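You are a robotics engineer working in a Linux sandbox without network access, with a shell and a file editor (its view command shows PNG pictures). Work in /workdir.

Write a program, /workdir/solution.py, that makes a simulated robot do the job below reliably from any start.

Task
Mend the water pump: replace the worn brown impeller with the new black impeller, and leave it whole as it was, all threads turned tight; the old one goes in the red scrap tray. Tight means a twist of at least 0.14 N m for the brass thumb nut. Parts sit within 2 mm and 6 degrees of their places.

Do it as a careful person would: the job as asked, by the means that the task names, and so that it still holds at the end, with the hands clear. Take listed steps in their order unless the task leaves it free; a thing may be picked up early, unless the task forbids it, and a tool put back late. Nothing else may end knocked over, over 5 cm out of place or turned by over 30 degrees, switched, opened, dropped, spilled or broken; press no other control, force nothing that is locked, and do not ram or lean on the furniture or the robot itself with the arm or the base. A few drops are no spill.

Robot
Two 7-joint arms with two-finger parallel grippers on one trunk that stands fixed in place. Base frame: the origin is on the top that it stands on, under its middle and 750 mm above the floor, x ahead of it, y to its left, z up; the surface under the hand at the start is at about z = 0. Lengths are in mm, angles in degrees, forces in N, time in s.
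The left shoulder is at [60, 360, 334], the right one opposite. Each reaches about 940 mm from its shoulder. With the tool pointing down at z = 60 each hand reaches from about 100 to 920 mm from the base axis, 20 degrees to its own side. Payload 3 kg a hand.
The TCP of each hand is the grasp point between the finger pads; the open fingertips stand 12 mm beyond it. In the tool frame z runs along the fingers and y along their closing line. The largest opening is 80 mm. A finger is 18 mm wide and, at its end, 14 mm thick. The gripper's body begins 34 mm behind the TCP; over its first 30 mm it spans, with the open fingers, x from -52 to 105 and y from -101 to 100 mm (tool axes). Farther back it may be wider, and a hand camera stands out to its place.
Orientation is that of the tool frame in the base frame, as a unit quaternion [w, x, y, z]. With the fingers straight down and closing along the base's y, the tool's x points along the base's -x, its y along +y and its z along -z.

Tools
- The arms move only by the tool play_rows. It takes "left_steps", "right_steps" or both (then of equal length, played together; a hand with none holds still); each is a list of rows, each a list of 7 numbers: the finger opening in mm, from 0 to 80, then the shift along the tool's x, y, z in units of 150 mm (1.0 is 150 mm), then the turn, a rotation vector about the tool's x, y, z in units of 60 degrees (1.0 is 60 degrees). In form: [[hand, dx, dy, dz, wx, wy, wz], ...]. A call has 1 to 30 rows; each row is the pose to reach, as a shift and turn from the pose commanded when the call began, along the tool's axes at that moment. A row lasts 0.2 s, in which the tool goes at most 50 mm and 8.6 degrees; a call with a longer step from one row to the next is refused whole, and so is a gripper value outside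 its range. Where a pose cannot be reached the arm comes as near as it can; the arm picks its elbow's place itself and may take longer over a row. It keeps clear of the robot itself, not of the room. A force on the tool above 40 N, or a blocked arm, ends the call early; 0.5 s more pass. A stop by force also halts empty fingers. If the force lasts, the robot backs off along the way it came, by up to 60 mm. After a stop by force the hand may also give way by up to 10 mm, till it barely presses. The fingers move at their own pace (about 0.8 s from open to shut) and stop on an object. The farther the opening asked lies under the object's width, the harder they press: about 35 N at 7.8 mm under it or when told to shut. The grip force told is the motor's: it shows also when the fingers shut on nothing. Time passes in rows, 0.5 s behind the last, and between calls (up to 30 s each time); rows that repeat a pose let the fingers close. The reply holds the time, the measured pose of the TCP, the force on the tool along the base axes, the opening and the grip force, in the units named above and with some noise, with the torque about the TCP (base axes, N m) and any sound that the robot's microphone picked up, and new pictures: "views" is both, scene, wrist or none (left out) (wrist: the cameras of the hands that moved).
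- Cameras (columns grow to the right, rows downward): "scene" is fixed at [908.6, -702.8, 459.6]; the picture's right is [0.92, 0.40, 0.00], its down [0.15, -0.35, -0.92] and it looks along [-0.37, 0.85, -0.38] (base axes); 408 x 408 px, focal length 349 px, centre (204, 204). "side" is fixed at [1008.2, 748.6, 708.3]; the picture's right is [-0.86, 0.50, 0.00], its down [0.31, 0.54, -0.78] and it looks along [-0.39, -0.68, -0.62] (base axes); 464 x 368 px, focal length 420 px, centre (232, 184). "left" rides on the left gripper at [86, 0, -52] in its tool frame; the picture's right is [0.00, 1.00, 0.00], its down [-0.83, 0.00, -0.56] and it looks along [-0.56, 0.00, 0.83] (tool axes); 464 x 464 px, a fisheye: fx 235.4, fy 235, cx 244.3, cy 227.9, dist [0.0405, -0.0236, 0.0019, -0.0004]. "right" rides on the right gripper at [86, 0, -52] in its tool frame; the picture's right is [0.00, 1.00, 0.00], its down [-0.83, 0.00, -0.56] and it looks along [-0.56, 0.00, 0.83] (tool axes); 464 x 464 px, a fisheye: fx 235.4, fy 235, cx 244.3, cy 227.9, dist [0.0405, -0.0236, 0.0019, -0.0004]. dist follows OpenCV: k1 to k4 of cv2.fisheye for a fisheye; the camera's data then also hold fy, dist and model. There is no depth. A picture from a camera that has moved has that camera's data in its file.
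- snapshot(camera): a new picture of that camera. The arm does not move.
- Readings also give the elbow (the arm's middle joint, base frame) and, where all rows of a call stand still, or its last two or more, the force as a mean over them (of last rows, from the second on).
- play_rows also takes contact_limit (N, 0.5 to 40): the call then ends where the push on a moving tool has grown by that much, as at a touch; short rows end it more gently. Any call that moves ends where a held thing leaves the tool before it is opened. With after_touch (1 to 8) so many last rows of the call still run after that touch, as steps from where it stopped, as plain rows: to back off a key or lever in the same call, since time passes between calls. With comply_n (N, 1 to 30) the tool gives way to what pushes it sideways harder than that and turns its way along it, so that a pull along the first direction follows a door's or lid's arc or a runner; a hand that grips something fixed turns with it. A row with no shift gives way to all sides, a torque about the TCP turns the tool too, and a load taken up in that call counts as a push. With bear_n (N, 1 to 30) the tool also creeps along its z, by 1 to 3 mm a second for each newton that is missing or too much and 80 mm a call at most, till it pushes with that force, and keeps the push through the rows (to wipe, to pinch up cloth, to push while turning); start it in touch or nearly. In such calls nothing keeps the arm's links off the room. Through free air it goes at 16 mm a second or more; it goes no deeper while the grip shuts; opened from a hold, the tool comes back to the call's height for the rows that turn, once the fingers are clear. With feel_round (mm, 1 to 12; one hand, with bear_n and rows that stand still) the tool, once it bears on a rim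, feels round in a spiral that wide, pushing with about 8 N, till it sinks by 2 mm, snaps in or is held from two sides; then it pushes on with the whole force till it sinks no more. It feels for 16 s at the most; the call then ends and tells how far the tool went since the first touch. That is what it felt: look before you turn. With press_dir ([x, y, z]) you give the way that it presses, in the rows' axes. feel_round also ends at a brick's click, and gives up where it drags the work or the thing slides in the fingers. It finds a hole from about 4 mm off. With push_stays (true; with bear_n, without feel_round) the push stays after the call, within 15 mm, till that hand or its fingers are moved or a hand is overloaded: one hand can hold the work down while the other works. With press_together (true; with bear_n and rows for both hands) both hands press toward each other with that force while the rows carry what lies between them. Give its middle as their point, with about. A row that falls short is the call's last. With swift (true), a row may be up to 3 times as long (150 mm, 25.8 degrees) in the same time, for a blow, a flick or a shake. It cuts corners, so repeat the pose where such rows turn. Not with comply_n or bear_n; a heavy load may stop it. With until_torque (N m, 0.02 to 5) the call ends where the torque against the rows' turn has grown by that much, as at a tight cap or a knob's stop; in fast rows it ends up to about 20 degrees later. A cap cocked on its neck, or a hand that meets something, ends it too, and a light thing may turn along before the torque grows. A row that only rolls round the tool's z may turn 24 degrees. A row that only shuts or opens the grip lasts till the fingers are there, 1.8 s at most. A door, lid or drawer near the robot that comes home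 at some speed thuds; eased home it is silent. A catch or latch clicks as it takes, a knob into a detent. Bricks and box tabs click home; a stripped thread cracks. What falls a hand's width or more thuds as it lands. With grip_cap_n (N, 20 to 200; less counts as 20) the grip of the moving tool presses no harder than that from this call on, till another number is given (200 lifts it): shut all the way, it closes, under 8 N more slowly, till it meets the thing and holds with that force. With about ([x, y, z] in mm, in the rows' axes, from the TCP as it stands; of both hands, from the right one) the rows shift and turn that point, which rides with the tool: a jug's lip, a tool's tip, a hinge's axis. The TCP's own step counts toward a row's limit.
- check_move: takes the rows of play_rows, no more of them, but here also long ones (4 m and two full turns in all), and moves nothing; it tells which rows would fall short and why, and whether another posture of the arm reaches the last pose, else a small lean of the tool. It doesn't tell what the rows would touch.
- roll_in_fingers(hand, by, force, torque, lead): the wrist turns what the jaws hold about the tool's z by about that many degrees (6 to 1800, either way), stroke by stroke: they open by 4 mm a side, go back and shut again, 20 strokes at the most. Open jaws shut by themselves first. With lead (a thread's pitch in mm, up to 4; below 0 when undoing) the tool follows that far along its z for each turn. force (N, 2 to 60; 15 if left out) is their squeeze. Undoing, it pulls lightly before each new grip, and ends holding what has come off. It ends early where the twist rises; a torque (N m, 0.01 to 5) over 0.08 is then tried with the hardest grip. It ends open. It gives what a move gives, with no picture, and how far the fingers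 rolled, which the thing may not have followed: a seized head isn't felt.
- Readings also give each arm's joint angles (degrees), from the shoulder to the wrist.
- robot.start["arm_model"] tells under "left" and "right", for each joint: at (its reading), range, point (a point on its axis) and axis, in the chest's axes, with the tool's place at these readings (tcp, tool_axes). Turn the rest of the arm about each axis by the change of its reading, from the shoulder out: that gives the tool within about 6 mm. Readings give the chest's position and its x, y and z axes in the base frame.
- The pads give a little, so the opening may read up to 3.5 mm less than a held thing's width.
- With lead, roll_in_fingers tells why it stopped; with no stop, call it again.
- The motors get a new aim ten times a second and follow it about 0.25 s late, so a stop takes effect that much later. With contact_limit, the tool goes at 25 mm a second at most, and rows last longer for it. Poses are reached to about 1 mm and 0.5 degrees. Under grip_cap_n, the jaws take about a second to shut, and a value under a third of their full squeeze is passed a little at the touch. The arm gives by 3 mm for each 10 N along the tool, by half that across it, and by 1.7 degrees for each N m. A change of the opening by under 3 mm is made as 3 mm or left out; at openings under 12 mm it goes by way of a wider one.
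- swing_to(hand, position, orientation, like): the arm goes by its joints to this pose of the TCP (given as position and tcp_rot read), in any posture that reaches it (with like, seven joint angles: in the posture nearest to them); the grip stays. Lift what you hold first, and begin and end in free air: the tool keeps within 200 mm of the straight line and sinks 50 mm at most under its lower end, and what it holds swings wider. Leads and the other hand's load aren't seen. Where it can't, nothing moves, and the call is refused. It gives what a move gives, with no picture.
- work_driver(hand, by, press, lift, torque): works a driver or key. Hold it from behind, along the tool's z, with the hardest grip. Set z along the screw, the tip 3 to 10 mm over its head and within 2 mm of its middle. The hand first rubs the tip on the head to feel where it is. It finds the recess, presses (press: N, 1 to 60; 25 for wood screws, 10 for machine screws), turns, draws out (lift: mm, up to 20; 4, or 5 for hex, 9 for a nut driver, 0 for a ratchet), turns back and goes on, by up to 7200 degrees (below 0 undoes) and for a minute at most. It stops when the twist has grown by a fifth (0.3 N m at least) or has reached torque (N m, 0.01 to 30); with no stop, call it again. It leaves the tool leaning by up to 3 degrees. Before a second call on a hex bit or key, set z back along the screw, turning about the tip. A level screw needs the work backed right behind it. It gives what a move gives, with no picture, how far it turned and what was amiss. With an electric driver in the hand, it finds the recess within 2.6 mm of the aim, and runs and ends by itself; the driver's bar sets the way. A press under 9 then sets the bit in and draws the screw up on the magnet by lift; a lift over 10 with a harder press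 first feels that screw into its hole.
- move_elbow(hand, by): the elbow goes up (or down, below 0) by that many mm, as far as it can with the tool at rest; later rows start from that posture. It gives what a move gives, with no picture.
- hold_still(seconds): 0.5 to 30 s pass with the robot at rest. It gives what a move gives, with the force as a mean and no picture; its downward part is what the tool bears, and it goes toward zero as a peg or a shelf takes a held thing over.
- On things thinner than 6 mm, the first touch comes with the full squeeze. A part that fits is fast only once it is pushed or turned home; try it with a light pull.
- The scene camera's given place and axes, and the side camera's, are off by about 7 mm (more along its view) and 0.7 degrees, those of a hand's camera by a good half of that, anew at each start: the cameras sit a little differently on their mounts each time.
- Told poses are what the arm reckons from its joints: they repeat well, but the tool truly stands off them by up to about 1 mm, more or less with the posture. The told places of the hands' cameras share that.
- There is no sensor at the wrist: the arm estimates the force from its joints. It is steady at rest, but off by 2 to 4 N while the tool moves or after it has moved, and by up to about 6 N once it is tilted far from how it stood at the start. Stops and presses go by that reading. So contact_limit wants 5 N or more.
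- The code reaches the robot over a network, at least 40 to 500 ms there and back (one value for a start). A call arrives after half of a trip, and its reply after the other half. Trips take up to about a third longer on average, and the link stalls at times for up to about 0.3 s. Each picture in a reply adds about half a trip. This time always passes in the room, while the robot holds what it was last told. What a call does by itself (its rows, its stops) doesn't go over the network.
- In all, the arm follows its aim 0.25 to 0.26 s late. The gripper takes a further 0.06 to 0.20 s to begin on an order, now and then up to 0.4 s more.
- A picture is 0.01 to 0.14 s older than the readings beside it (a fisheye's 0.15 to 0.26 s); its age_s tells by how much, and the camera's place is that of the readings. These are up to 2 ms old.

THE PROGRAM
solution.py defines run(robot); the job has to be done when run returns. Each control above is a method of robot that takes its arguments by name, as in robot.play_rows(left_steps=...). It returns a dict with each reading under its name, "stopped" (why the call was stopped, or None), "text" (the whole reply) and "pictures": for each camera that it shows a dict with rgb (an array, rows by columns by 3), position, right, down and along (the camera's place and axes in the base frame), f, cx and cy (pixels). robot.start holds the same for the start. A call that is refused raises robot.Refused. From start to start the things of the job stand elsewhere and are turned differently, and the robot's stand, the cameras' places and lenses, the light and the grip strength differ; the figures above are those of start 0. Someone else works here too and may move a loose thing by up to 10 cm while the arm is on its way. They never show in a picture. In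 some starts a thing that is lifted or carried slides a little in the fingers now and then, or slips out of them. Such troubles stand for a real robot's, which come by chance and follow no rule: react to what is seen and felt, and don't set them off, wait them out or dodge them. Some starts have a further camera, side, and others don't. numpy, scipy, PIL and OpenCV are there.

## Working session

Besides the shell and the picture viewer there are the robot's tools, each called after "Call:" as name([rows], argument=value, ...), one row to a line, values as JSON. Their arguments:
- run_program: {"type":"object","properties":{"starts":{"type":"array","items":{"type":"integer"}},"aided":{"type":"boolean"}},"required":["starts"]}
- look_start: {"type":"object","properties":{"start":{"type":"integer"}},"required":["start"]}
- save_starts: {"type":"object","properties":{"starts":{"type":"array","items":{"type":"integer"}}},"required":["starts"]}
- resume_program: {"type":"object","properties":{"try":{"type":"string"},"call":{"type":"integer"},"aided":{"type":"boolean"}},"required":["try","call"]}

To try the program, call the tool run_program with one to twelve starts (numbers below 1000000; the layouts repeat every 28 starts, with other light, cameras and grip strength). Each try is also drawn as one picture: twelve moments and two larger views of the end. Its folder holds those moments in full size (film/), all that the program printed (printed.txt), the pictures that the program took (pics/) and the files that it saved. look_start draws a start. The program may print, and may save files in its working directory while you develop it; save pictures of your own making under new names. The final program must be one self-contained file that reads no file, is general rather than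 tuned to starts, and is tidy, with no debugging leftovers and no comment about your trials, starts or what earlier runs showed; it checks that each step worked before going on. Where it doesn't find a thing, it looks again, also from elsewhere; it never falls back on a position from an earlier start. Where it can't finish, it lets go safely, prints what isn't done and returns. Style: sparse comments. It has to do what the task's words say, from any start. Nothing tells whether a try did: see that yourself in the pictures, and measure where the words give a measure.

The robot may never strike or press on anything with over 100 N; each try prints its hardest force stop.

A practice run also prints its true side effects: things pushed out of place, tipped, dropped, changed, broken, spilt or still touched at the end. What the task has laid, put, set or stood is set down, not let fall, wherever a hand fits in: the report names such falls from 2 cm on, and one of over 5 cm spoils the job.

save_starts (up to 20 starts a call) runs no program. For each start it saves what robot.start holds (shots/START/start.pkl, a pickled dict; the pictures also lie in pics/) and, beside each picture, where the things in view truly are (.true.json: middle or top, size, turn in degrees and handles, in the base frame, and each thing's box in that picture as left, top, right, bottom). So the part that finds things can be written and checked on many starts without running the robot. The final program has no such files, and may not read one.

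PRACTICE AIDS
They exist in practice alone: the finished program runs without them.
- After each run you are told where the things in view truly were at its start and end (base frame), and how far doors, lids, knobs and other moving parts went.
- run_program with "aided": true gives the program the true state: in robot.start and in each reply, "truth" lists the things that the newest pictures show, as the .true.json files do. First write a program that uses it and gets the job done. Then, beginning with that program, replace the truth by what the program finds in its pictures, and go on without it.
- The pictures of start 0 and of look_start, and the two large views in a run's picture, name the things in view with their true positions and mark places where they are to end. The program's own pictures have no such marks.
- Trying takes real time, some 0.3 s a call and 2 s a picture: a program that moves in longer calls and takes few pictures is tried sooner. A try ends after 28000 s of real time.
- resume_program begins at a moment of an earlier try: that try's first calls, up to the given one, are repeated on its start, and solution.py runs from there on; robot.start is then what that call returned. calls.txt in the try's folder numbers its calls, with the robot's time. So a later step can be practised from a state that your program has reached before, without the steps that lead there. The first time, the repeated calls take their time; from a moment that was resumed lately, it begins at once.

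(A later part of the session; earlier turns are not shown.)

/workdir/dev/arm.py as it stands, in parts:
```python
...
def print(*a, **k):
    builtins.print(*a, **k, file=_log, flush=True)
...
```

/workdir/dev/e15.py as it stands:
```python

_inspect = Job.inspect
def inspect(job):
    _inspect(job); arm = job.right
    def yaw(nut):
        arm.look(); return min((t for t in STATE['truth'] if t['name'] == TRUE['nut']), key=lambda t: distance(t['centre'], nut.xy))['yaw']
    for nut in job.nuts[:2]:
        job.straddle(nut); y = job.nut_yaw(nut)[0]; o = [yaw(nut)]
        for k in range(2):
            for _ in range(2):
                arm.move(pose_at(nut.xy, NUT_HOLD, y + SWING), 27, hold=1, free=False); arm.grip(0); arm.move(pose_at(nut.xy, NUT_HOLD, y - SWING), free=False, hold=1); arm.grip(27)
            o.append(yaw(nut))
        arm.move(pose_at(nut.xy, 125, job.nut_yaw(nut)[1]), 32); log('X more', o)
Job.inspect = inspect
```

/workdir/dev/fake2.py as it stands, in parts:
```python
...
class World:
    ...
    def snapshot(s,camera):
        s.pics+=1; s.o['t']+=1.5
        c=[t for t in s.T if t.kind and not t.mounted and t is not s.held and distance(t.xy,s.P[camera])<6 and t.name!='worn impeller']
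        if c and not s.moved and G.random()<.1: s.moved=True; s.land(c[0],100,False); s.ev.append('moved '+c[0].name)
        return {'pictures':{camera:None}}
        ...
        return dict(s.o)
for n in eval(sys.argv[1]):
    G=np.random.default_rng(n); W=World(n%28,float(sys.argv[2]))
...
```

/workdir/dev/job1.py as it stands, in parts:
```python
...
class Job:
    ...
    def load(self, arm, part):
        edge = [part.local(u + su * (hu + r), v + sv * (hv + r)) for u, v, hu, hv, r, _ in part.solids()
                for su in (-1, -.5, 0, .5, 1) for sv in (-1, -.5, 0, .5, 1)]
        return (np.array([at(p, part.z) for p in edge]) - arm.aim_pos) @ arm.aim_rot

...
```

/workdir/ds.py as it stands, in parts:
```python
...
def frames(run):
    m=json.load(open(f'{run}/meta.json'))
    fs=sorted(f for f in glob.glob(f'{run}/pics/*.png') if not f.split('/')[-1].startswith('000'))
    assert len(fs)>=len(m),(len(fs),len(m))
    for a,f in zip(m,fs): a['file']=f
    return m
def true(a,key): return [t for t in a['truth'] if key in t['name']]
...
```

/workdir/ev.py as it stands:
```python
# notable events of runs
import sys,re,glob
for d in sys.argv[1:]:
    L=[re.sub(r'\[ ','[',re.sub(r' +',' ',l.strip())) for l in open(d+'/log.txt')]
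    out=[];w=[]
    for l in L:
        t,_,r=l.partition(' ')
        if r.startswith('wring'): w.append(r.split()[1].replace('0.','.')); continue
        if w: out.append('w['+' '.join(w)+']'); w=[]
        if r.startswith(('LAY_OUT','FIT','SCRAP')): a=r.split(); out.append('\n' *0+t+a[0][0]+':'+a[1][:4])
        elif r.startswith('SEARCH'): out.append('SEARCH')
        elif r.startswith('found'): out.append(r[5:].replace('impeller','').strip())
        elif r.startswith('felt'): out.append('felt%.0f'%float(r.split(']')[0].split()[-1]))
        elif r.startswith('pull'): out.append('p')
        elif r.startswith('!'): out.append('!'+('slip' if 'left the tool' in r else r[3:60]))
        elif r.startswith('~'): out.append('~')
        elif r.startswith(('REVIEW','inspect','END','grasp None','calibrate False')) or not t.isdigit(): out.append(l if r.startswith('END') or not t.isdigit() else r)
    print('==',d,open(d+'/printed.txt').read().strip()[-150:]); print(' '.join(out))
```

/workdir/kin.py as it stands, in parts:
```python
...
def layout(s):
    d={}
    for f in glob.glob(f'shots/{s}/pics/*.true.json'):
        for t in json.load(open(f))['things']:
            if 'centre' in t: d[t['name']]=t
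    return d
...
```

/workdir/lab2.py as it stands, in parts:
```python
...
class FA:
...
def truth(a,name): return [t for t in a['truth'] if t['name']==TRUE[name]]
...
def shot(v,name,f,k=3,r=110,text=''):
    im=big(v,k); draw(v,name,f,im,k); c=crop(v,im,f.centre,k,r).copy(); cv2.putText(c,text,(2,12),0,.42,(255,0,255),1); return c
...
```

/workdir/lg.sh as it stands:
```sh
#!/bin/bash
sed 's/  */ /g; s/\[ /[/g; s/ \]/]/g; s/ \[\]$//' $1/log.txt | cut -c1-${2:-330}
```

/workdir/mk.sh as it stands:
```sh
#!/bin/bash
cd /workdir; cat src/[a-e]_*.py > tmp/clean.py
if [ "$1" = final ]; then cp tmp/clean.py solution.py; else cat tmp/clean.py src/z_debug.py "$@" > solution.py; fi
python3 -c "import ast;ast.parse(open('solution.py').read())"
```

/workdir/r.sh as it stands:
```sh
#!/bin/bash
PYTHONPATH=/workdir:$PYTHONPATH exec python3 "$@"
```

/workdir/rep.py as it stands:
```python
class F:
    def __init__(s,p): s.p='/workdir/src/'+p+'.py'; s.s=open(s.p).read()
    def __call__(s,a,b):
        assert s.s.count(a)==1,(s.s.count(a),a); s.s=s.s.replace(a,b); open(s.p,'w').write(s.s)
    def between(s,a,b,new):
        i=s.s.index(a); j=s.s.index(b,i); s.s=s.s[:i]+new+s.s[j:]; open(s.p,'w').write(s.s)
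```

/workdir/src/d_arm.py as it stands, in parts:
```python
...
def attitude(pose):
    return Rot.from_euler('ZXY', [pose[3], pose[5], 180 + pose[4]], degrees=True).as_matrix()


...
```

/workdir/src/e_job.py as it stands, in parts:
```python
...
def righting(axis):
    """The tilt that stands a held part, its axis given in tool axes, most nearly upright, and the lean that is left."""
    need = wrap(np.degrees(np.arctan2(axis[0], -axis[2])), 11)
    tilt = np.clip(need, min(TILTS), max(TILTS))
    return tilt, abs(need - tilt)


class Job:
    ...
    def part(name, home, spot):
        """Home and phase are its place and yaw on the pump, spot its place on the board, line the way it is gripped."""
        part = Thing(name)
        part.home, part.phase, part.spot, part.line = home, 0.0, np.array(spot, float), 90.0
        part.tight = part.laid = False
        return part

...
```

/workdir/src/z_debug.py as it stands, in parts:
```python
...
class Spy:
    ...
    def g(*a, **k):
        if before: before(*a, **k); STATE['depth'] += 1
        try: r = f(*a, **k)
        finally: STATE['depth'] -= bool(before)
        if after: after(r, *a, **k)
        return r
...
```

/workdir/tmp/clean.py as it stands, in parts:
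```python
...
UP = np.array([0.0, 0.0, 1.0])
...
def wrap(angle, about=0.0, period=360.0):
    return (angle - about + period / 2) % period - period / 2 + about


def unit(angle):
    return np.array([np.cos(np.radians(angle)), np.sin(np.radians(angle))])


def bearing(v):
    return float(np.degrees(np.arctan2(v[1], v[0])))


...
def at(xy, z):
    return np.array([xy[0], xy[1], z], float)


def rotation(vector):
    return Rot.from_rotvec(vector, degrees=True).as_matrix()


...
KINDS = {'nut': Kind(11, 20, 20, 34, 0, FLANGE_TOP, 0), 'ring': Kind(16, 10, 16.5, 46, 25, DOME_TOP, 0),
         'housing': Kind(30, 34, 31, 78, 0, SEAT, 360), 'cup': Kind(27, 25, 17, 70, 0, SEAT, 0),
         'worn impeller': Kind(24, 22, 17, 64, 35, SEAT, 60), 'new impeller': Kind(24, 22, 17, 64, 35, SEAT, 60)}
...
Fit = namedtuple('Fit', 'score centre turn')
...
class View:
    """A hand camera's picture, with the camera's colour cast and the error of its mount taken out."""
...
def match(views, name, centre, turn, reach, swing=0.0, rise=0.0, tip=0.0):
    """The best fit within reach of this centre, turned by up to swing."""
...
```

```bash
cd /workdir; sed 's/^for n in eval/_g=Job.grasp\ndef g(s,arm,part,tilts,wish=None):\n    r=_g(s,arm,part,tilts,wish); print(part.name,part.centre,round(part.lean),r,[t.centre for t in W.T if t.name==part.name and distance(t.xy,part.xy)<20]); return r\nJob.grasp=g\nfor n in eval/' dev/fake2.py > tmp/f3.py; python3 tmp/f3.py "[2]" 0.004 | cut -c1-200 | head -8; python3 -c "
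from kin import layout
d=layout(2); print({k:(v['centre'],v['yaw']) for k,v in d.items() if 'pump b' in k})"
```

```text
nut [ 531.8 -363.4   19.9] 90 None [array([ 532.1, -363.9,   20. ])]
nut [ 531.8 -364.1   20. ] 90 None [array([ 532.1, -363.9,   20. ])]
nut [ 532.3 -364.    19.6] 90 None [array([ 532.1, -363.9,   20. ])]
nut [ 532.3 -364.    19.9] 90 None [array([ 532.1, -363.9,   20. ])]
nut [ 531.8 -363.9   20.1] 90 None [array([ 532.1, -363.9,   20. ])]
nut [ 531.5 -363.9   19.6] 90 None [array([ 532.1, -363.9,   20. ])]
nut [ 531.8 -363.9   19.9] 90 None [array([ 532.1, -363.9,   20. ])]
The pump is not mended: could not take off the nut
{'water pump base': ([456.0, 7.0, 63.0], 26.0), 'pump board': ([445.0, -300.0, 5.0], 90.0)}
```

```bash
cd /workdir; python3 - <<'E'
from rep import F
j=F('e_job')
j('''        for line in lines:
            closing = part.turn[:, :2] @ unit(line)
''','''        for closing in [part.turn[:, :2] @ unit(line) for line in lines] + [axis, -axis] * (part.name == 'nut'):
''')
j('''                    cost = 6 * excess + righting(axis @ attitude(pose))[1] + abs(roll) / 2 + abs(tilt) / 10 + abs(yaw - wish) / 30
''','''                    askew = righting(axis @ attitude(pose))[1] + 200 * abs(closing @ axis)
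                    cost = 6 * excess + askew + abs(roll) / 2 + abs(tilt) / 10 + abs(yaw - wish) / 30
''')
E
./mk.sh dev/e15.py; python3 dev/fake2.py "[2]" 0.004
```

```text
2 OK  t 1100 pics 82 ['drop nut 90', 'moved nut', 'back new impeller', 'back nut']
```

Call:
run_program(starts=[7,9,14,47], aided=true)

```text
start 7: the program ran to its end; ended at 1148 s after 591 calls; force stops 0; side effects: none; picture: runs/022_start7/film.png
truly, at the start (base frame, mm): water pump base middle [448.0, 95.0, 63.0], turned 101.0 degrees; black impeller middle [677.0, -282.0, 19.0], turned -106.0 degrees; cream pump housing middle [448.0, 95.0, 59.0], turned 101.0 degrees; blue slinger ring middle [448.0, 95.0, 81.0], turned 101.0 degrees; brass thumb nut middle [418.0, 39.0, 59.0], turned 101.0 degrees; brass thumb nut middle [399.0, 137.0, 59.0], turned 101.0 degrees; brass thumb nut middle [497.0, 54.0, 59.0], turned 101.0 degrees; brass thumb nut middle [478.0, 152.0, 59.0], turned 101.0 degrees; red scrap tray top [533.0, 389.0, 4.0], turned 92.0 degrees; red scrap tray middle [533.0, 389.0, 15.0], turned 92.0 degrees; new part board middle [660.0, -212.0, 11.0], turned 78.0 degrees; pump board middle [445.0, -250.0, 5.0], turned 90.0 degrees
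truly, at the end (base frame, mm): water pump base middle [447.0, 94.0, 63.0], turned 101.0 degrees; black impeller middle [447.0, 94.0, 53.0], turned -137.0 degrees; cream pump housing middle [447.0, 94.0, 58.0], turned 100.0 degrees; blue slinger ring middle [447.0, 94.0, 80.0], turned 102.0 degrees; brass thumb nut middle [417.0, 38.0, 59.0], turned -26.0 degrees; brass thumb nut middle [398.0, 136.0, 59.0], turned -61.0 degrees; brass thumb nut middle [495.0, 52.0, 59.0], turned 160.0 degrees; brass thumb nut middle [477.0, 151.0, 59.0], turned -151.0 degrees; worn brown impeller middle [537.0, 391.0, 15.0], turned 61.0 degrees; red scrap tray top [533.0, 389.0, 4.0], turned 92.0 degrees; used spark plug middle [426.0, 695.0, 45.0], turned 0.0 degrees; used spark plug middle [390.0, 695.0, 45.0], turned 0.0 degrees; spark plug block middle [426.0, 695.0, 15.0], turned 0.0 degrees; red scrap tray middle [533.0, 389.0, 15.0], turned 92.0 degrees; trolling motor tiller middle [344.0, -863.0, 56.0], turned to -35.0 degrees (shut -35.0, open 35.0); plug tester hood middle [182.0, 800.0, 127.0], turned to -0.0 degrees (shut 0.0, open 100.0)
truly, parts that move: trolling motor tiller turns from -35 (shut) to 35 (open) degrees: -35 at the start, -35 to -35 on the way, -35 at the end; plug tester hood turns from 0 (shut) to 100 (open) degrees: -0 at the start, -0 to -0 on the way, -0 at the end

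start 9: the program ran to its end; ended at 988 s after 421 calls; force stops 0; side effects: none; picture: runs/022_start9/film.png
truly, at the start (base frame, mm): water pump base middle [501.0, -29.0, 63.0], turned 97.0 degrees; black impeller middle [690.0, -240.0, 20.0], turned 2.0 degrees; cream pump housing middle [501.0, -29.0, 59.0], turned 97.0 degrees; blue slinger ring middle [501.0, -29.0, 81.0], turned 97.0 degrees; brass thumb nut middle [468.0, -84.0, 59.0], turned 97.0 degrees; brass thumb nut middle [455.0, 15.0, 59.0], turned 97.0 degrees; brass thumb nut middle [547.0, -74.0, 59.0], turned 97.0 degrees; brass thumb nut middle [534.0, 26.0, 59.0], turned 97.0 degrees; red scrap tray top [539.0, 283.0, 4.0], turned 91.0 degrees; new part board middle [646.0, -284.0, 11.0], turned 90.0 degrees; red scrap tray middle [539.0, 283.0, 15.0], turned 91.0 degrees; pump board middle [445.0, -300.0, 5.0], turned 90.0 degrees
truly, at the end (base frame, mm): water pump base middle [500.0, -30.0, 63.0], turned 97.0 degrees; steel liner cup middle [499.0, -253.0, 22.0], turned 0.0 degrees; black impeller middle [406.0, -212.0, 20.0], turned -120.0 degrees; cream pump housing middle [405.0, -313.0, 26.0], turned 0.0 degrees; blue slinger ring middle [504.0, -345.0, 14.0], turned 0.0 degrees; brass thumb nut middle [536.0, -394.0, 19.0], turned -86.0 degrees; brass thumb nut middle [386.0, -395.0, 19.0], turned -112.0 degrees; brass thumb nut middle [485.0, -395.0, 19.0], turned -70.0 degrees; brass thumb nut middle [435.0, -395.0, 19.0], turned -91.0 degrees; worn brown impeller middle [541.0, 283.0, 15.0], turned 120.0 degrees; red scrap tray top [539.0, 282.0, 4.0], turned 91.0 degrees; used spark plug middle [426.0, 645.0, 45.0], turned 0.0 degrees;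 used spark plug middle [390.0, 645.0, 45.0], turned 0.0 degrees; spark plug block middle [426.0, 645.0, 15.0], turned 0.0 degrees; plug tester hood middle [182.0, 750.0, 127.0], turned to -0.0 degrees (shut 0.0, open 100.0); invoice pad middle [480.0, 800.0, 4.0], turned 90.0 degrees
truly, parts that move: plug tester hood turns from 0 (shut) to 100 (open) degrees: -0 at the start, -0 to -0 on the way, -0 at the end; spark plug tester test key slides from 0 (shut) to 2 (open) mm: -0 at the start, -0 to -0 on the way, -0 at the end
The pump is not mended: could not fit the new impeller

start 14: the program ran to its end; ended at 904 s after 399 calls; force stops 0; side effects: none; picture: runs/022_start14/film.png
truly, at the start (base frame, mm): water pump base middle [463.0, 5.0, 63.0], turned 122.0 degrees; black impeller middle [706.0, -293.0, 19.0], turned -150.0 degrees; cream pump housing middle [463.0, 5.0, 59.0], turned 122.0 degrees; blue slinger ring middle [463.0, 5.0, 81.0], turned 122.0 degrees; brass thumb nut middle [455.0, -59.0, 59.0], turned 122.0 degrees; brass thumb nut middle [402.0, 26.0, 59.0], turned 122.0 degrees; brass thumb nut middle [523.0, -16.0, 59.0], turned 122.0 degrees; brass thumb nut middle [470.0, 69.0, 59.0], turned 122.0 degrees; red scrap tray top [564.0, 288.0, 4.0], turned 90.0 degrees; new part board middle [645.0, -295.0, 11.0], turned 90.0 degrees; red scrap tray middle [564.0, 288.0, 15.0], turned 90.0 degrees; pump board middle [445.0, -300.0, 5.0], turned 90.0 degrees
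truly, at the end (base frame, mm): water pump base middle [462.0, 4.0, 63.0], turned 122.0 degrees; steel liner cup middle [500.0, -263.0, 22.0], turned 0.0 degrees; black impeller middle [463.0, 4.0, 53.0], turned -124.0 degrees; cream pump housing middle [397.0, -316.0, 26.0], turned 0.0 degrees; blue slinger ring middle [494.0, -384.0, 14.0], turned 0.0 degrees; brass thumb nut middle [536.0, -396.0, 19.0], turned 115.0 degrees; brass thumb nut middle [386.0, -396.0, 19.0], turned -45.0 degrees; brass thumb nut middle [522.0, -344.0, 19.0], turned 76.0 degrees; brass thumb nut middle [436.0, -396.0, 19.0], turned -136.0 degrees; worn brown impeller middle [567.0, 287.0, 15.0], turned 61.0 degrees; red scrap tray top [564.0, 288.0, 4.0], turned 90.0 degrees; used spark plug middle [426.0, 645.0, 45.0], turned 0.0 degrees; used spark plug middle [390.0, 645.0, 45.0], turned 0.0 degrees; spark plug block middle [426.0, 645.0, 15.0], turned 0.0 degrees; spark plug tester test key middle [266.0, 772.0, 50.0], slid to -0.0 (shut 0.0, open 2.0); pump board middle [445.0, -300.0, 5.0], turned 90.0 degrees
truly, parts that move: plug tester hood turns from 0 (shut) to 100 (open) degrees: -0 at the start, -0 to -0 on the way, -0 at the end; spark plug tester test key slides from 0 (shut) to 2 (open) mm: -0 at the start, -0 to -0 on the way, -0 at the end
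The pump is not mended: could not fit the new impeller

start 47: the program ran to its end; ended at 1569 s after 793 calls; force stops 0; side effects: none; picture: runs/022_start47/film.png
truly, at the start (base frame, mm): water pump base middle [552.0, 125.0, 63.0], turned 36.0 degrees; black impeller middle [653.0, -137.0, 20.0], turned -156.0 degrees; cream pump housing middle [552.0, 125.0, 59.0], turned 36.0 degrees; blue slinger ring middle [552.0, 125.0, 81.0], turned 36.0 degrees; brass thumb nut middle [488.0, 128.0, 59.0], turned 36.0 degrees; brass thumb nut middle [569.0, 187.0, 59.0], turned 36.0 degrees; brass thumb nut middle [535.0, 63.0, 59.0], turned 36.0 degrees; brass thumb nut middle [616.0, 122.0, 59.0], turned 36.0 degrees; red scrap tray top [553.0, 413.0, 4.0], turned 91.0 degrees; new part board middle [655.0, -196.0, 11.0], turned 93.0 degrees; pump board middle [441.0, -208.0, 5.0], turned 90.0 degrees; red scrap tray middle [553.0, 413.0, 15.0], turned 91.0 degrees
truly, at the end (base frame, mm): water pump base middle [550.0, 121.0, 63.0], turned 35.0 degrees; black impeller middle [550.0, 121.0, 53.0], turned -85.0 degrees; cream pump housing middle [550.0, 122.0, 58.0], turned 35.0 degrees; blue slinger ring middle [550.0, 121.0, 80.0], turned 50.0 degrees; brass thumb nut middle [486.0, 125.0, 59.0], turned 2.0 degrees; brass thumb nut middle [568.0, 183.0, 59.0], turned -130.0 degrees; brass thumb nut middle [532.0, 60.0, 59.0], turned -54.0 degrees; brass thumb nut middle [614.0, 117.0, 59.0], turned -136.0 degrees; worn brown impeller middle [553.0, 415.0, 15.0], turned -59.0 degrees; red scrap tray top [553.0, 413.0, 4.0], turned 91.0 degrees; red scrap tray middle [553.0, 413.0, 15.0], turned 91.0 degrees; trolling motor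 tiller middle [344.0, -813.0, 56.0], turned to -35.0 degrees (shut -35.0, open 35.0)
truly, parts that move: trolling motor tiller turns from -35 (shut) to 35 (open) degrees: -35 at the start, -35 to -35 on the way, -35 at the end
```

```bash
cd /workdir; python3 ev.py runs/022_*; grep -h "X more" runs/022_*/log.txt
```

```text
== runs/022_start14 The pump is not mended: could not fit the new impeller
SEARCH new  [705.5 -292.7 17.4] lean 21 118L:nut p 199L:nut p p 285L:nut p 357L:nut p 436L:ring REVIEW SEARCH nut [521.9 -344. 19. ] lean 0 517L:hous 545L:cup 580L:worn 606S:worn 640F:new 640L:new 668F:new felt60 702F:new 702L:new 728F:new felt60 773F:new 773L:new 799F:new felt60 832F:new 832L:new 858F:new felt67 904 END
== runs/022_start47 
SEARCH new  [652.6 -136.8 19.4] lean 1 105L:nut p 179L:nut p 251L:nut p 315L:nut p p 396L:ring ~ REVIEW SEARCH nut [490.8 -220.8 19. ] lean 0 473L:hous ~ 503L:cup ~ 542L:worn ~ 566S:worn 595F:new 595L:new 617F:new felt59 651F:new 651L:new ~ !slip SEARCH new  [425.9 -81.1 17.1] lean 20 698F:new 698L:new !'the right forearm leant on something, up to 7 N'] [409.5 !'the right forearm leant on something, up to 5 N'] [408.9 727F:new 731F:new felt62 766F:cup !slip SEARCH !' row 4 (row 4: joint 6 at its end (1 is at the shoulder) !'w 1 (row 1: joint 5, 6 at its end (1 is at the shoulder) !' 1 (row 1: joint 5, 6 at its end (1 is at the shoulder); !'w 1 (row 1: joint 5, 6 at its end (1 is at the shoulder) !'w 1 (row 1: joint 5, 6 at its end (1 is at the shoulder) !'w 1 (row 1: joint 5, 6 at its end (1 is at the shoulder) !' 1 (row 1: joint 5, 6 at its end (1 is at the shoulder); !' 1 (row 1: joint 5, 6 at its end (1 is at the shoulder); cup [398.5 30.5 17.1] lean 42 819F:cup 819L:cup ~ ~ ~ ~ ~ ~ ~ ~ ~ ~ ~ ~ ~ ~ ~ ~ ~ 855F:cup 880F:hous felt73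 917F:ring felt91 954F:nut !slip SEARCH nut [406.5 -241.3 19. ] lean 0 1000F:nut !slip SEARCH nut [417.7 -209.7 19. ] lean 0 1045F:nut felt76 1077F:nut w[0 1 1 1] 1145F:nut 1169F:nut w[1 1 1] 1223F:nut 1246F:nut w[0 1 1 1] 1314F:nut felt75 1338F:nut w[1 1 0 1 1] inspect SEARCH !'far as the arm can: row 21 (row 21: the arm is stretched !'s far as the arm can: row 1 (row 1: the arm is stretched nut [613.8 117.9 59. ] lean 0 mounted 1569 END
== runs/022_start7 
SEARCH new  [677.6 -282.2 19.1] lean 23 109L:nut p 186L:nut p 251L:nut p p 330L:nut p 399L:ring 421L:hous 442L:cup 470L:worn 490S:worn 520F:new 520L:new 543F:new felt60 572F:new 572L:new 593F:new felt60 620F:cup 645F:hous felt72 689F:ring felt129 felt122 felt105 felt93 735F:nut 757F:nut w[1 1 1] 808F:nut felt75 833F:nut w[1 1 1] 885F:nut felt75 910F:nut w[1 1 1] 964F:nut 987F:nut w[1 1 1] inspect 1148 END
== runs/022_start9 The pump is not mended: could not fit the new impeller
SEARCH new  [689.9 -238.4 18.4] lean 1 116L:nut p 198L:nut p 267L:nut p p 353L:nut p 429L:ring 455L:hous SEARCH housing [404.9 -312.1 26. ] lean 0 504L:cup 544L:worn 569S:worn 602F:new 602L:new 629F:new felt83 felt66 felt67 felt67 felt66 felt67 felt67 felt67 felt66 felt66 felt67 felt66 797F:new felt69 833F:new 833L:new 857F:new felt77 900F:new 900L:new 925F:new felt61 958F:new 958L:new 988 END
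1530 X more [4.0, 3.0, 2.0]
1561 X more [-48.0, -53.0, -54.0]
1108 X more [-23.0, -25.0, -26.0]
1143 X more [169.0, 161.0, 160.0]
```

```bash
cd /workdir; for n in 14 9; do echo == $n; ./lg.sh runs/022_start$n 130 | sed -n '/LAY_OUT cup/,$p' | grep -v "pump 0\.[6-9]" | sed 's/ impeller//' | tail -n +6 | head -52; done
```

```text
== 14
 574 . #38 cup 0.58 d [0.6 -1. 0.] err [0.1 0.1 -0.5]
 580 . #39 worn 0.66 d [0.8 -0.9 0.] err [0.1 -1. -0.] yaw -0.5
 580 LAY_OUT worn
 584 . #40 worn 0.63 d [0.9 -0.3 0.] err [0. -1.2 -0.] yaw -0.9
 584 grasp [461.1 4.8 59. 121.1 45. 0.]
 603 ease [-0.1 -0. 1.1] [-0.2 -1. 4.2] w 46.9 40.4
 606 . #41 worn 0.63 d [0.5 -0.9 0.] err [-1. -0.4 0.] yaw 3.3
 606 SCRAP worn
 618 . #42 worn 0.71 d [0.3 1.3 0.] err [-0.7 0.9 0.] yaw -1.0
 618 grasp [414.3 -212.1 26. -61. 0. -0.]
 632 . #43 tray 0.55 d [3.9 -1.5 0.] err [2. -1.2]
 638 ease [0.2 0. 1.] [1.6 0.1 1.5] w 37.4 8.9
 640 . #44 worn 0.59 d [0.6 0.4 0.] err [-0.2 0.2 0.] yaw 0.1
 640 FIT new
 640 LAY_OUT new
 649 . #45 new 0.61 d [-0.2 -0.1 0.] err [-0.8 0.1 -1.6] yaw 0.6 TILT 20
 649 grasp [707.4 -292.9 23. 27.2 0. 10.4]
 666 ease [0. 0.3 0.1] [0.7 0.6 0.2] w 37.2 9.2
 668 . #46 new 0.69 d [-0.5 -0.4 0.] err [-0.9 -0.6 0.] yaw -0.1
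 668 FIT new
 674 . #47 new 0.82 d [0.9 -0.7 0.] err [-0. -1.2 0.] yaw -0.6
 674 grasp [407. -211.5 26. 59.4 45. -0.]
 685 . #48 new 0.56 d [-0.4 0.7 -14.6] err [-1. 0. -14.6] yaw -4.6
 690 ease [0.5 0.2 83.4] [0.2 -1. -0.1] w 37.0 9.4
 699 felt [461.6 5.4 59.7] 46.9
 702 . #49 new 0.68 d [1. -0.2 0.] err [0.1 -0.7 0.] yaw 1.0
 702 FIT new
 702 LAY_OUT new
 706 . #50 new 0.65 d [0.8 0.5 0.] err [0.2 -0.7 0.] yaw 0.3
 706 grasp [461.2 4.4 59. 126.3 45. 0.]
 725 ease [-0.3 0.3 1.5] [-2.1 1.3 8.5] w 46.9 40.3
 728 . #51 new 0.82 d [1.1 -0.4 0.] err [-0.7 -0.6 0.] yaw 0.2
 728 FIT new
 731 . #52 new 0.83 d [0.1 -0. 0.] err [-0.6 -0.7 0.] yaw -0.1
 731 grasp [416.4 -212.7 26. -0.1 45. -0.]
 745 . #53 new 0.57 d [0.3 1.7 -7.4] err [-0.6 1.8 -7.4] yaw 5.7
 750 ease [0.7 0.4 82.6] [1.3 -0.1 -1.1] w 44.9 40.3
 770 felt [461.6 6.1 60.] 46.9
 773 . #54 new 0.64 d [0.6 0.2 0.] err [-0. -0.7 -0.] yaw 0.4
 773 FIT new
 773 LAY_OUT new
 777 . #55 new 0.66 d [0.5 0.2 0.] err [-0.3 -1. 0.] yaw 0.7
 777 grasp [461.4 4.7 59. 116.7 45. 0.]
 796 ease [0.5 -0. 1.6] [-0.5 -0.8 7.1] w 46.9 40.0
 799 . #56 new 0.82 d [0.5 -0.1 0.] err [-1.5 0.4 0.] yaw -0.3
 799 FIT new
 802 . #57 new 0.83 d [0.6 -0.2 0.] err [-0.9 0.2 0.] yaw -0.4
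 802 grasp [417.1 -212.8 26. -0.4 45. 0.]
 815 . #58 new 0.57 d [-0.1 1.5 -5.7] err [-0.1 1.2 -5.8] yaw 5.3
 820 ease [0.2 0.3 82.8] [0.7 -1.6 -1.4] w 43.3 33.7
 829 felt [460.9 6.1 59.7] 46.9
 832 . #59 new 0.68 d [0.1 -0. 0.] err [0.4 -1.1 0.] yaw -0.3
== 9
 540 . #35 cup 0.60 d [-0.4 0.4 0.] err [-0.6 0.6 -0.5]
 544 . #36 worn 0.67 d [-0.8 -0.9 0.] err [-0.7 -0.5 -0.] yaw -0.5
 544 LAY_OUT worn
 548 . #37 worn 0.64 d [-0.4 -1.6 0.] err [-0.6 -0.6 -0.] yaw -0.9
 548 grasp [500.5 -26. 59. 97.1 45. 0.]
 566 ease [-0.1 -0.6 1.4] [-2.6 -1.6 8.2] w 46.8 41.9
 569 . #38 worn 0.65 d [-1.6 -1.2 0.] err [-1. 0.3 0.] yaw 0.4
 569 SCRAP worn
 581 . #39 worn 0.67 d [1. 2.8 0.] err [0.1 3.1 0.] yaw 1.0
 581 grasp [405.1 -209.9 26. -59. 0. -0.]
 594 . #40 tray 0.67 d [0.1 0.3 0.] err [-0.4 0.8]
 599 ease [0.5 0.3 0.7] [-1.4 0.6 -0.1] w 36.8 9.9
 602 . #41 worn 0.63 d [0.1 0.5 0.] err [-1.8 1.6 0.] yaw 0.3
 602 FIT new
 602 LAY_OUT new
 611 . #42 new 0.69 d [-0. -0.4 0.] err [-0.2 1.2 -1.6] yaw -0.4
 611 grasp [689.9 -238.7 24.4 1.6 0. -0.3]
 626 ease [-0.2 -0.1 -0.4] [-2.9 0.2 0.5] w 36.5 10.4
 629 . #43 new 0.62 d [-0.9 1.2 0.] err [-1.4 2.2 0.] yaw 0.3
 629 FIT new
 633 . #44 new 0.76 d [0.5 -0.3 0.] err [-0.8 1.9 0.] yaw 0.3
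 633 grasp [406.2 -211.8 26. -59.7 45. -0.]
 648 . #45 new 0.54 d [1.1 2.3 -12.] err [1. 2. -3.3] yaw 2.6
 652 ease [0.8 -0.5 91.2] [-1.6 -1.9 -0.9] w 44.7 42.4
 665 felt [500.1 -28.3 82.7] 46.6
 667 ease [-0.1 0.1 9.8] [1.4 0.8 2.1] w 46.6 42.2
 673 felt [500.1 -28.1 66.5] 46.6
 674 ease [0. 0. 9.7] [-1.9 -0.8 1.9] w 46.6 41.8
 681 felt [500.6 -27.2 66.7] 46.6
 682 ease [0.1 0.1 9.8] [-3.3 -1.7 2.1] w 46.6 42.4
 688 felt [500.3 -28. 66.8] 46.6
 692 . #46 new 0.74 d [-1.8 -1.7 -8.9] err [-0.5 0.5 0.] yaw -0.2
 699 ease [0. -0.4 9.7] [-1.7 -1.3 1.9] w 46.6 42.0
 717 felt [500.5 -28.5 66.5] 46.6
 718 ease [-0.1 -0.1 9.6] [-1.2 1.4 0.9] w 46.6 42.5
 723 felt [501. -27.4 66.8] 46.6
 724 ease [0. 0. 9.9] [-1.3 -1.8 1.] w 46.6 42.1
 730 felt [500.2 -28.1 66.8] 46.6
 731 ease [0. 0.1 9.9] [-1.8 -1.1 0.3] w 46.6 42.3
 737 felt [501. -27.4 66.6] 46.6
 741 . #47 new 0.74 d [0.4 0.6 -8.7] err [-0.1 0.2 -0.8] yaw 0.3
 748 ease [-0.1 0.3 9.8] [-2.3 -1. 2.9] w 46.6 42.1
 761 felt [500.3 -28.3 66.3] 46.6
 762 ease [0. -0.2 9.4] [-1.4 -0.7 0.9] w 46.6 41.8
 769 felt [500.1 -28.7 66.4] 46.6
 770 ease [-0.1 0.1 9.4] [-1.5 -2. 1.] w 46.6 41.7
 778 felt [500.3 -27.5 66.6] 46.6
 779 ease [-0.1 0. 9.6] [-1.7 -2.2 1.9] w 46.6 42.3
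 785 felt [500.2 -28.4 66.5] 46.6
 795 ease [-0.2 -0.1 8.8] [-0.8 -0.7 2.4] w 46.6 41.9
 797 . #48 new 0.79 d [-1. -0.7 0.] err [-0.6 0.4 0.] yaw -0.0
 797 FIT new
```

```bash
cd /workdir; cat ds.py | head -30; cat > tmp/v1.py <<'E'
from lab2 import *
out=[]
for run,ns in(('runs/022_start14',(47,48,53,58,49)),('runs/022_start9',(45,46,47))):
    m=frames(run)
    for a in m:
        if a['n'] in ns:
            v=View(load(a['file']),FA(a,np.array(a['mount']),np.array(a['cast'],np.float32)))
            t=truth(a,'new impeller')[0]; f=Fit(0,np.array(t['centre'],float),rotation(UP*(t['yaw']+30)))
            R=np.array(a['rot']); hy=bearing(R[:,1])
            out.append(shot(v,'new impeller',f,2,125,'%d w%.0f rel %.0f tilt %d dz %.0f'%(a['n'],a['w'],wrap(t['yaw']+30-hy,0,60),t['tilt'],t['centre'][2]-a['pos'][2])))
cv2.imwrite('tmp/o.png',np.vstack([np.hstack(out[:4]),np.hstack(out[4:8])])[...,::-1])
E
./r.sh tmp/v1.py
```

```text
import json,glob,numpy as np
from vis import *
def frames(run):
    m=json.load(open(f'{run}/meta.json'))
    fs=sorted(f for f in glob.glob(f'{run}/pics/*.png') if not f.split('/')[-1].startswith('000'))
    assert len(fs)>=len(m),(len(fs),len(m))
    for a,f in zip(m,fs): a['file']=f
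    return m
def true(a,key): return [t for t in a['truth'] if key in t['name']]
def top(c,P,z,r=40,res=.25,yaw=0,grid=0):
    u=np.array([np.cos(np.radians(yaw)),np.sin(np.radians(yaw)),0]); v=np.array([u[1],-u[0],0])
    return gam(ortho(c,[P[0],P[1],z],u,v,(-r,r),(-r,r),res,grid=grid),.7)
def sheet(f,ims,cols):
    h,w=ims[0].shape[:2]; ims=list(ims)+[np.zeros_like(ims[0])]*(-len(ims)%cols)
    save(f,np.vstack([np.hstack(ims[i:i+cols]) for i in range(0,len(ims),cols)]))
```

View /workdir/tmp/o.png

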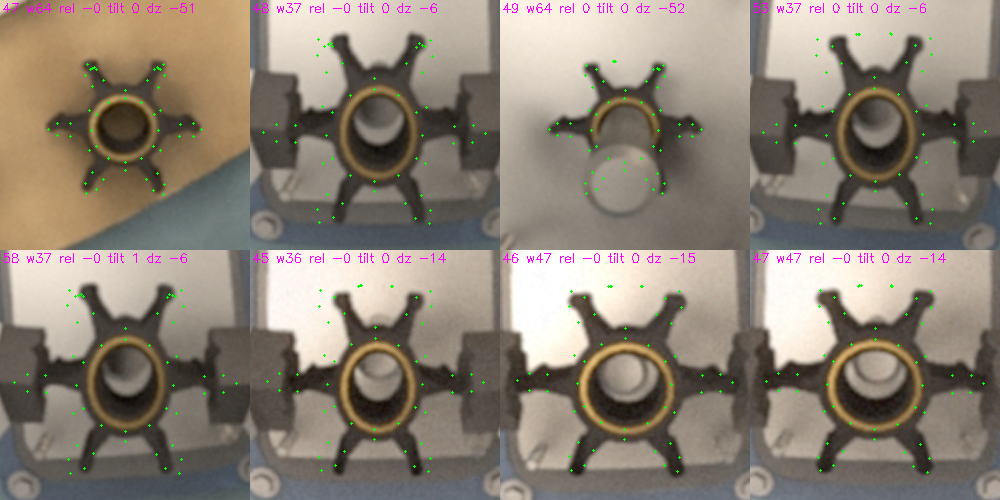

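```bash
cd /workdir; cat > tmp/v2.py <<'E'
from lab2 import *
res={}
for run in sorted(glob.glob('runs/020_*')+glob.glob('runs/022_*')):
    for a in frames(run):
        if not a['tag'].startswith('mount') or a['w']<24: continue
        pos,R=np.array(a['pos']),np.array(a['rot'])
        name=min(('ring','new impeller','cup','housing'),key=lambda n:min([np.linalg.norm(t['centre']-pos) for t in truth(a,n)]+[999]))
        if not truth(a,name): continue
        t=truth(a,name)[0]; k=KINDS[name]; v=View(load(a['file']),FA(a,np.array(a['mount']),np.array(a['cast'],np.float32)))
        turn=rotation(UP*(t['yaw']+30*('imp' in name))); c=at(pos[:2]-2*unit(bearing(R[:,1])-90),pos[2]-k.hold+k.height/2)
        S=np.eye(3)-max(0,1-a['w']/(2*k.radius-1))*np.outer(R[:,1],R[:,1])
        f=match([v],name,c,S@turn,4,8*(name=='housing'),6); g=match([v],name,c,S@turn,4,8*(name=='housing'))
        res.setdefault(name,[]).append([a['w'],t['centre'][2]-c[2],t['tilt'],*(t['centre']-c)[:2]@R[:2,:2]/[.7,1],f.score,*(f.centre-t['centre']),g.score,*(g.centre-t['centre'])[:2],wrap(bearing(g.turn[:,0])-bearing(turn[:,0]))*(name=='housing')])
np.set_printoptions(precision=1)
for n,r in res.items():
    r=np.array(r); r[:,[5,9]]*=10; print(n,len(r),'w slide tilt prior(2) | score err(3) | score err(2) yaw'); print(' mean',r.mean(0)); print(' sd  ',r.std(0)); print(' max ',abs(r).max(0))
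    for x in r[abs(r[:,1])>3]: print('   ',x)
E
./r.sh tmp/v2.py; ./lg.sh runs/022_start47 210 | grep -B8 -A2 "leant" | grep -v "^ *[0-9]* \. #.*pump" | head -14;  ./lg.sh runs/022_start47 250 | grep -A24 "766 FIT cup" | grep -v "^ *[0-9]* \. #.*pump" | uniq -f1 | cut -c1-200 | head -20
```

```text
new impeller 20 w slide tilt prior(2) | score err(3) | score err(2) yaw
 mean [37.8 -1.4  0.2 -0.5  0.   7.2 -0.2 -0.2 -0.9  6.8  0.1 -0.8  0. ]
 sd   [2.9 3.2 0.4 0.7 0.4 1.7 0.7 0.7 1.7 1.8 1.  1.3 0. ]
 max  [46.6  8.7  1.   1.8  0.9  8.2  2.1  1.7  5.7  8.1  3.3  4.4  0. ]
    [36.8 -5.   0.  -1.8 -0.1  8.2  0.4  0.5 -2.2  6.8  1.7  1.1 -0. ]
    [36.5 -8.5  0.  -0.4 -0.2  7.2 -0.8  0.5 -2.2  5.3 -0.5 -3.  -0. ]
    [46.6 -8.7  0.  -0.2  0.2  7.3 -0.5 -0.2  2.8  5.4 -0.5 -1.9 -0. ]
    [46.6 -7.7  0.  -1.1  0.   7.3 -0.2  0.2 -1.2  5.6  0.2 -2.5 -0. ]
cup 8 w slide tilt prior(2) | score err(3) | score err(2) yaw
 mean [53.  -0.1  0.1 -0.6  0.1  5.6 -0.  -0.2 -0.7  5.4  0.3 -0.4  0. ]
 sd   [0.1 0.8 0.3 0.8 0.2 2.1 0.6 0.9 0.8 2.1 1.1 1.2 0. ]
 max  [53.1  1.6  1.   1.6  0.3  6.6  0.9  1.7  1.7  6.6  2.3  3.   0. ]
housing 8 w slide tilt prior(2) | score err(3) | score err(2) yaw
 mean [59.7 -0.   0.2 -0.2 -0.1  6.5  0.6 -0.8  1.9  6.2  1.2  0.4  0.8]
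 sd   [0.1 0.3 0.4 0.6 0.5 1.6 1.8 1.7 4.  2.  2.9 1.4 1.9]
 max  [59.8  0.7  1.   1.4  1.2  7.7  4.6  5.2 12.4  7.6  8.5  3.7  5.7]
ring 12 w slide tilt prior(2) | score err(3) | score err(2) yaw
 mean [28.7  0.8  1.2 -0.6 -0.1  8.4 -0.1 -0.1 -3.   7.2 -0.3 -0.4  0. ]
 sd   [0.8 0.7 2.6 0.7 0.3 2.4 0.6 1.8 0.5 2.2 0.9 2.2 0. ]
 max  [30.4  2.1  7.   1.9  0.7  9.3  0.9  5.6  3.8  9.   1.9  7.5  0. ]
 671 SEARCH new impeller
 676 . #52 hunt new impeller 0.79 [425.4 -80.3 11.] lean 0 err [-0.6 0.7 -7.] yaw 1.5 TILT 20
 698 . #55 hunt new impeller 0.68 [425.9 -81.1 17.1] lean 20 err [-0.1 -0.1 -0.9] yaw 1.6 TILT 20
 698 found new impeller [425.9 -81.1 17.1] lean 20 
 698 FIT new impeller
 698 LAY_OUT new impeller
 712 . #56 new impeller 0.70 d [-0. 0.1 0.] err [-0.2 0. -0.9] yaw 1.5 TILT 20
 712 grasp [425.8 -79. 22.8 88.5 0. -1.1]
 725 ! ['the right forearm leant on something, up to 7 N'] [409.5 -120.8 25.9] [-2.6 -0.9 0.6]
 725 ease [0.4 0.4 0.4] [-2.6 -0.9 0.6] w 37.4 8.2
 726 ! ['the right forearm leant on something, up to 5 N'] [408.9 -121.9 24.7] [-0.2 0.1 -2.2]
 727 . #57 new impeller 0.76 d [-2.5 -0.2 0.] err [-1.7 0. 0.] yaw -0.3
 727 FIT new impeller
 766 FIT cup
 776 . #62 cup 0.74 d [-0.1 -0.3 0.] err [-1.3 0.1 -0.5]
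 776 grasp [485.7 -154.9 26. 0.5 45. -0.]
 791 ! ['stopped in row 7 (right hand): the held thing left the tool'] [546.7 117.7 153.8] [0. 0.1 0.9]
 793 SEARCH cup
 795 ! [' row 4 (row 4: joint 6 at its end (1 is at the shoulder); short by 1.0 mm and 5.0 degrees)'] [548.3 118.1 212.8] [-1.8 -0.3 -2.6]
 796 ! ['w 1 (row 1: joint 5, 6 at its end (1 is at the shoulder); short by 5.0 mm and 7.0 degrees)'] [548. 118.2 213.2] [-1.4 -0.2 -2.3]
 798 ! [' 1 (row 1: joint 5, 6 at its end (1 is at the shoulder); short by 10.0 mm and 5.0 degrees)'] [546.1 117.4 212.] [-1.2 0.3 -1.7]
 798 . #65 cup 0.29 d [3.3 -4.6 -1.1] err [148.6 85.3 40.4]
 798 . #65 cup 0.30 d [-3. 2.7 26.9] err [142.2 92.5 103.4]
 798 . #65 new impeller 0.56 d [0.2 0.6 0.] err [0.5 -0.5 -0.] yaw 0.4
 803 ! ['w 1 (row 1: joint 5, 6 at its end (1 is at the shoulder); short by 3.0 mm and 7.0 degrees)'] [545.8 117.5 212.9] [-1.9 -0.1 -1.7]
 804 ! ['w 1 (row 1: joint 5, 6 at its end (1 is at the shoulder); short by 3.0 mm and 7.0 degrees)'] [544.9 116.8 213.6] [-1.3 0.1 -1.3]
 804 . #67 hunt cup 0.70 [395.3 27.8 5.5] lean 29 err [-10.7 -6.2 -7.5]
 817 ! ['w 1 (row 1: joint 5, 6 at its end (1 is at the shoulder); short by 7.0 mm and 7.0 degrees)'] [543.7 116.5 213.8] [-1.2 0.7 -2.5]
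 818 ! [' 1 (row 1: joint 5, 6 at its end (1 is at the shoulder); short by 13.0 mm and 7.0 degrees)'] [542.8 115.7 213.8] [-1.3 1. -2.2]
 819 ! [' 1 (row 1: joint 5, 6 at its end (1 is at the shoulder); short by 20.0 mm and 4.0 degrees)'] [535. 110.4 209.6] [0.3 1.2 -0.9]
 819 . #70 hunt cup 0.76 [398.5 30.5 17.1] lean 42 err [-7.5 -3.5 4.1]
 819 found cup [398.5 30.5 17.1] lean 42 
 819 FIT cup
```

```bash
cd /workdir; grep " 72[3-6]\.[0-9] s\| 79[1-9]\.[0-9] s" runs/022_start47/calls.txt | tr '\n' ';'; python3 - <<'E'
import pickle
s=pickle.load(open('/workdir/shots/19/start.pkl','rb'))
m=s['arm_model']['right']; print([ (k, v) for k,v in m.items() if k!='joints'][:3] if isinstance(m,dict) else '')
J=m['joints'] if isinstance(m,dict) and 'joints' in m else m
print([j['range'] for j in J]); print(s['right_joint angles'], s['left_joint angles'])
E
cat > solution.py <<'E'
def run(robot):
    s = robot.start
    print({k: s[k] for k in ('right_position', 'right_tcp_rot', 'right_joint angles', 'right_elbow')})
    robot.snapshot(camera='scene')
E
```

```text
334 725.0 s play_rows;335 726.2 s play_rows;372 792.3 s play_rows;373 793.4 s play_rows;374 795.1 s play_rows;375 795.5 s snapshot;376 796.5 s play_rows;377 796.8 s snapshot;378 797.9 s play_rows;379 798.2 s snapshot;[('at', [18.94, 16.74, 3.28, 97.41, -1.06, 65.86, 22.53]), ('range', [[-164.0, 164.0], [-99.0, 99.0], [-164.0, 164.0], [6.0, 174.0], [-164.0, 164.0], [-33.0, 179.0], [-209.0, 119.0]]), ('point', [[60.0, -360.0, 0.0], [60.0, -360.0, 0.0], [146.1, -330.5, 302.6], [219.1, -300.4, 278.9], [574.6, -154.7, 197.3], [574.6, -154.7, 197.3], [656.0, -121.0, 90.3]])]Traceback (most recent call last):
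  File "<stdin>", line 5, in <module>
TypeError: string indices must be integers, not 'str'
```

Call:
resume_program(try="022_start47", call=334)

```text
start 47: the program ran to its end; ended at 725 s after 1 calls; force stops 0; side effects: pump impeller is still touched; pump leaflet is still touched; picture: runs/023_start47/film.png
truly, at the start (base frame, mm): water pump base middle [552.0, 125.0, 63.0], turned 36.0 degrees; black impeller middle [653.0, -137.0, 20.0], turned -156.0 degrees; cream pump housing middle [552.0, 125.0, 59.0], turned 36.0 degrees; blue slinger ring middle [552.0, 125.0, 81.0], turned 36.0 degrees; brass thumb nut middle [488.0, 128.0, 59.0], turned 36.0 degrees; brass thumb nut middle [569.0, 187.0, 59.0], turned 36.0 degrees; brass thumb nut middle [535.0, 63.0, 59.0], turned 36.0 degrees; brass thumb nut middle [616.0, 122.0, 59.0], turned 36.0 degrees; red scrap tray top [553.0, 413.0, 4.0], turned 91.0 degrees; new part board middle [655.0, -196.0, 11.0], turned 93.0 degrees; pump board middle [441.0, -208.0, 5.0], turned 90.0 degrees; red scrap tray middle [553.0, 413.0, 15.0], turned 91.0 degrees
truly, at the end (base frame, mm): water pump base middle [552.0, 125.0, 63.0], turned 36.0 degrees; steel liner cup middle [485.0, -155.0, 22.0], turned -180.0 degrees; black impeller middle [409.0, -121.0, 20.0], turned 120.0 degrees; cream pump housing middle [390.0, -224.0, 26.0], turned -180.0 degrees; blue slinger ring middle [492.0, -284.0, 14.0], turned -165.0 degrees; brass thumb nut middle [529.0, -304.0, 19.0], turned -112.0 degrees; brass thumb nut middle [381.0, -304.0, 19.0], turned 169.0 degrees; brass thumb nut middle [492.0, -220.0, 19.0], turned 120.0 degrees; brass thumb nut middle [431.0, -304.0, 19.0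], turned -74.0 degrees; worn brown impeller middle [553.0, 415.0, 15.0], turned -59.0 degrees; red scrap tray top [553.0, 413.0, 4.0], turned 91.0 degrees; pump board middle [441.0, -208.0, 5.0], turned 91.0 degrees; new part board middle [655.0, -196.0, 11.0], turned 93.0 degrees; water pump leaflet middle [171.0, -16.0, 133.0], turned 91.0 degrees; used spark plug middle [426.0, 745.0, 45.0], turned 0.0 degrees; used spark plug middle [390.0, 745.0, 45.0], turned 0.0 degrees
truly, parts that move: trolling motor tiller turns from -35 (shut) to 35 (open) degrees: -35 at the start, -35 to -35 on the way, -35 at the end
{'right_position': [409.5, -120.8, 25.8], 'right_tcp_rot': [0.172, 0.002, 0.985, 0.0], 'right_joint angles': [66.2, 28.1, -20.5, 155.4, 19.7, -16.0, 29.7], 'right_elbow': [174.0, -172.9, 575.9]}
```

```bash
cd /workdir; ls runs/023_start47/pics; python3 -c "
import cv2,glob
f=sorted(glob.glob('runs/023_start47/pics/*scene.png'))[-1]; cv2.imwrite('tmp/o.png',cv2.resize(cv2.imread(f),None,fx=2,fy=2,interpolation=cv2.INTER_CUBIC))"; cat kin.py; python3 - <<'E'
from kin import layout
import pickle
for n in range(28):
    try:
        import json,glob
        for f in glob.glob(f'/workdir/shots/{n}/pics/*.true.json'):
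            d=json.load(open(f)); d=d if isinstance(d,list) else d.get('things',d)
            L=[t for t in d if 'leaflet' in t['name']]
            if L: print(n,{k:L[0][k] for k in L[0] if k in('centre','size','yaw','tilt','foot_top_z')}); break
    except Exception as e: print(e)
E
```

```text
378_scene.json
378_scene.png
import numpy as np, pickle, json, glob
from scipy.spatial.transform import Rotation as Rot
from scipy.optimize import least_squares
st=pickle.load(open('shots/0/start.pkl','rb'))
DOWN=np.diag([-1.,1,-1])
def down(yaw,pitch=0): return Rot.from_euler('z',yaw,degrees=True).as_matrix()@DOWN@Rot.from_euler('y',pitch,degrees=True).as_matrix()
def fk(q,h='right'):
    m=st['arm_model'][h]; R=np.eye(3); t=np.zeros(3); pts=[]
    for i in range(7):
        a=np.array(m['axis'][i]); p=np.array(m['point'][i]); pts.append(R@p+t+[0,0,334])
        r=Rot.from_rotvec(a/np.linalg.norm(a)*np.radians(q[i]-m['at'][i])).as_matrix()
        t=t+R@(p-r@p); R=R@r
    return R@np.array(m['tcp'])+t+[0,0,334], R@np.array(m['tool_axes']).T, pts
def ik(p,R,q0,h='right'):
    rg=np.array(st['arm_model'][h]['range'])
    def f(q):
        a,b,_=fk(q,h); return np.r_[a-p,200*Rot.from_matrix(b@R.T).as_rotvec(),0.003*(q-q0)]
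    s=least_squares(f,np.clip(q0,rg[:,0]+3,rg[:,1]-3),bounds=(rg[:,0]+2,rg[:,1]-2),max_nfev=40)
    return s.x,np.linalg.norm(s.fun[:6])
def layout(s):
    d={}
    for f in glob.glob(f'shots/{s}/pics/*.true.json'):
        for t in json.load(open(f))['things']:
            if 'centre' in t: d[t['name']]=t
    return d
if __name__=='__main__':
    np.set_printoptions(suppress=True,precision=0,linewidth=200)
    for s in [0,2,4,5,6,12,16,19,21]:
        d=layout(s); P=np.array(d['cream pump housing']['centre']); y=d['cream pump housing']['yaw']
        print(s,P,y)
        for h in (y,y-180):
            for q7 in (80,-170):
                q,e=ik(P,down(h+180,45),np.array([35,30,0,100,0,55,q7])); 
                if e<2: print('   pump',h,q,round(e,1),fk(q)[2][3])
    for h in range(-180,180,30):
        for q7 in (80,-170):
            q,e=ik(np.array([445,-300,24.]),down(h+180,45),np.array([10,30,0,110,0,55,q7])); 
            if e<2: print('board',h,q,round(e,1),fk(q)[2][3])
    for y in (300,400,440,500):
      for pit in (0,-25,25,45):
        for h in (50,90):
          for q7 in (100,-20):
            q,e=ik(np.array([540,y,20.]),down(h+180*(pit>0),pit),np.array([55,60,0,50,0,70,q7])); 
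            if e<2: print('tray',y,pit,h,q,round(e,1)); break
0 {'centre': [183.0, -18.0, 133.0], 'size': [420.0, 193.0, 265.0], 'yaw': 88.0, 'tilt': 0, 'foot_top_z': [0.0, 265.0]}
3 {'centre': [165.0, -7.0, 133.0], 'size': [420.0, 193.0, 265.0], 'yaw': 90.0, 'tilt': 0, 'foot_top_z': [0.0, 265.0]}
8 {'centre': [173.0, 3.0, 133.0], 'size': [420.0, 193.0, 265.0], 'yaw': 94.0, 'tilt': 0, 'foot_top_z': [0.0, 265.0]}
18 {'centre': [205.0, 77.0, 133.0], 'size': [420.0, 193.0, 265.0], 'yaw': 87.0, 'tilt': 0, 'foot_top_z': [0.0, 265.0]}
20 {'centre': [180.0, 35.0, 133.0], 'size': [420.0, 193.0, 265.0], 'yaw': 92.0, 'tilt': 0, 'foot_top_z': [0.0, 265.0]}
```

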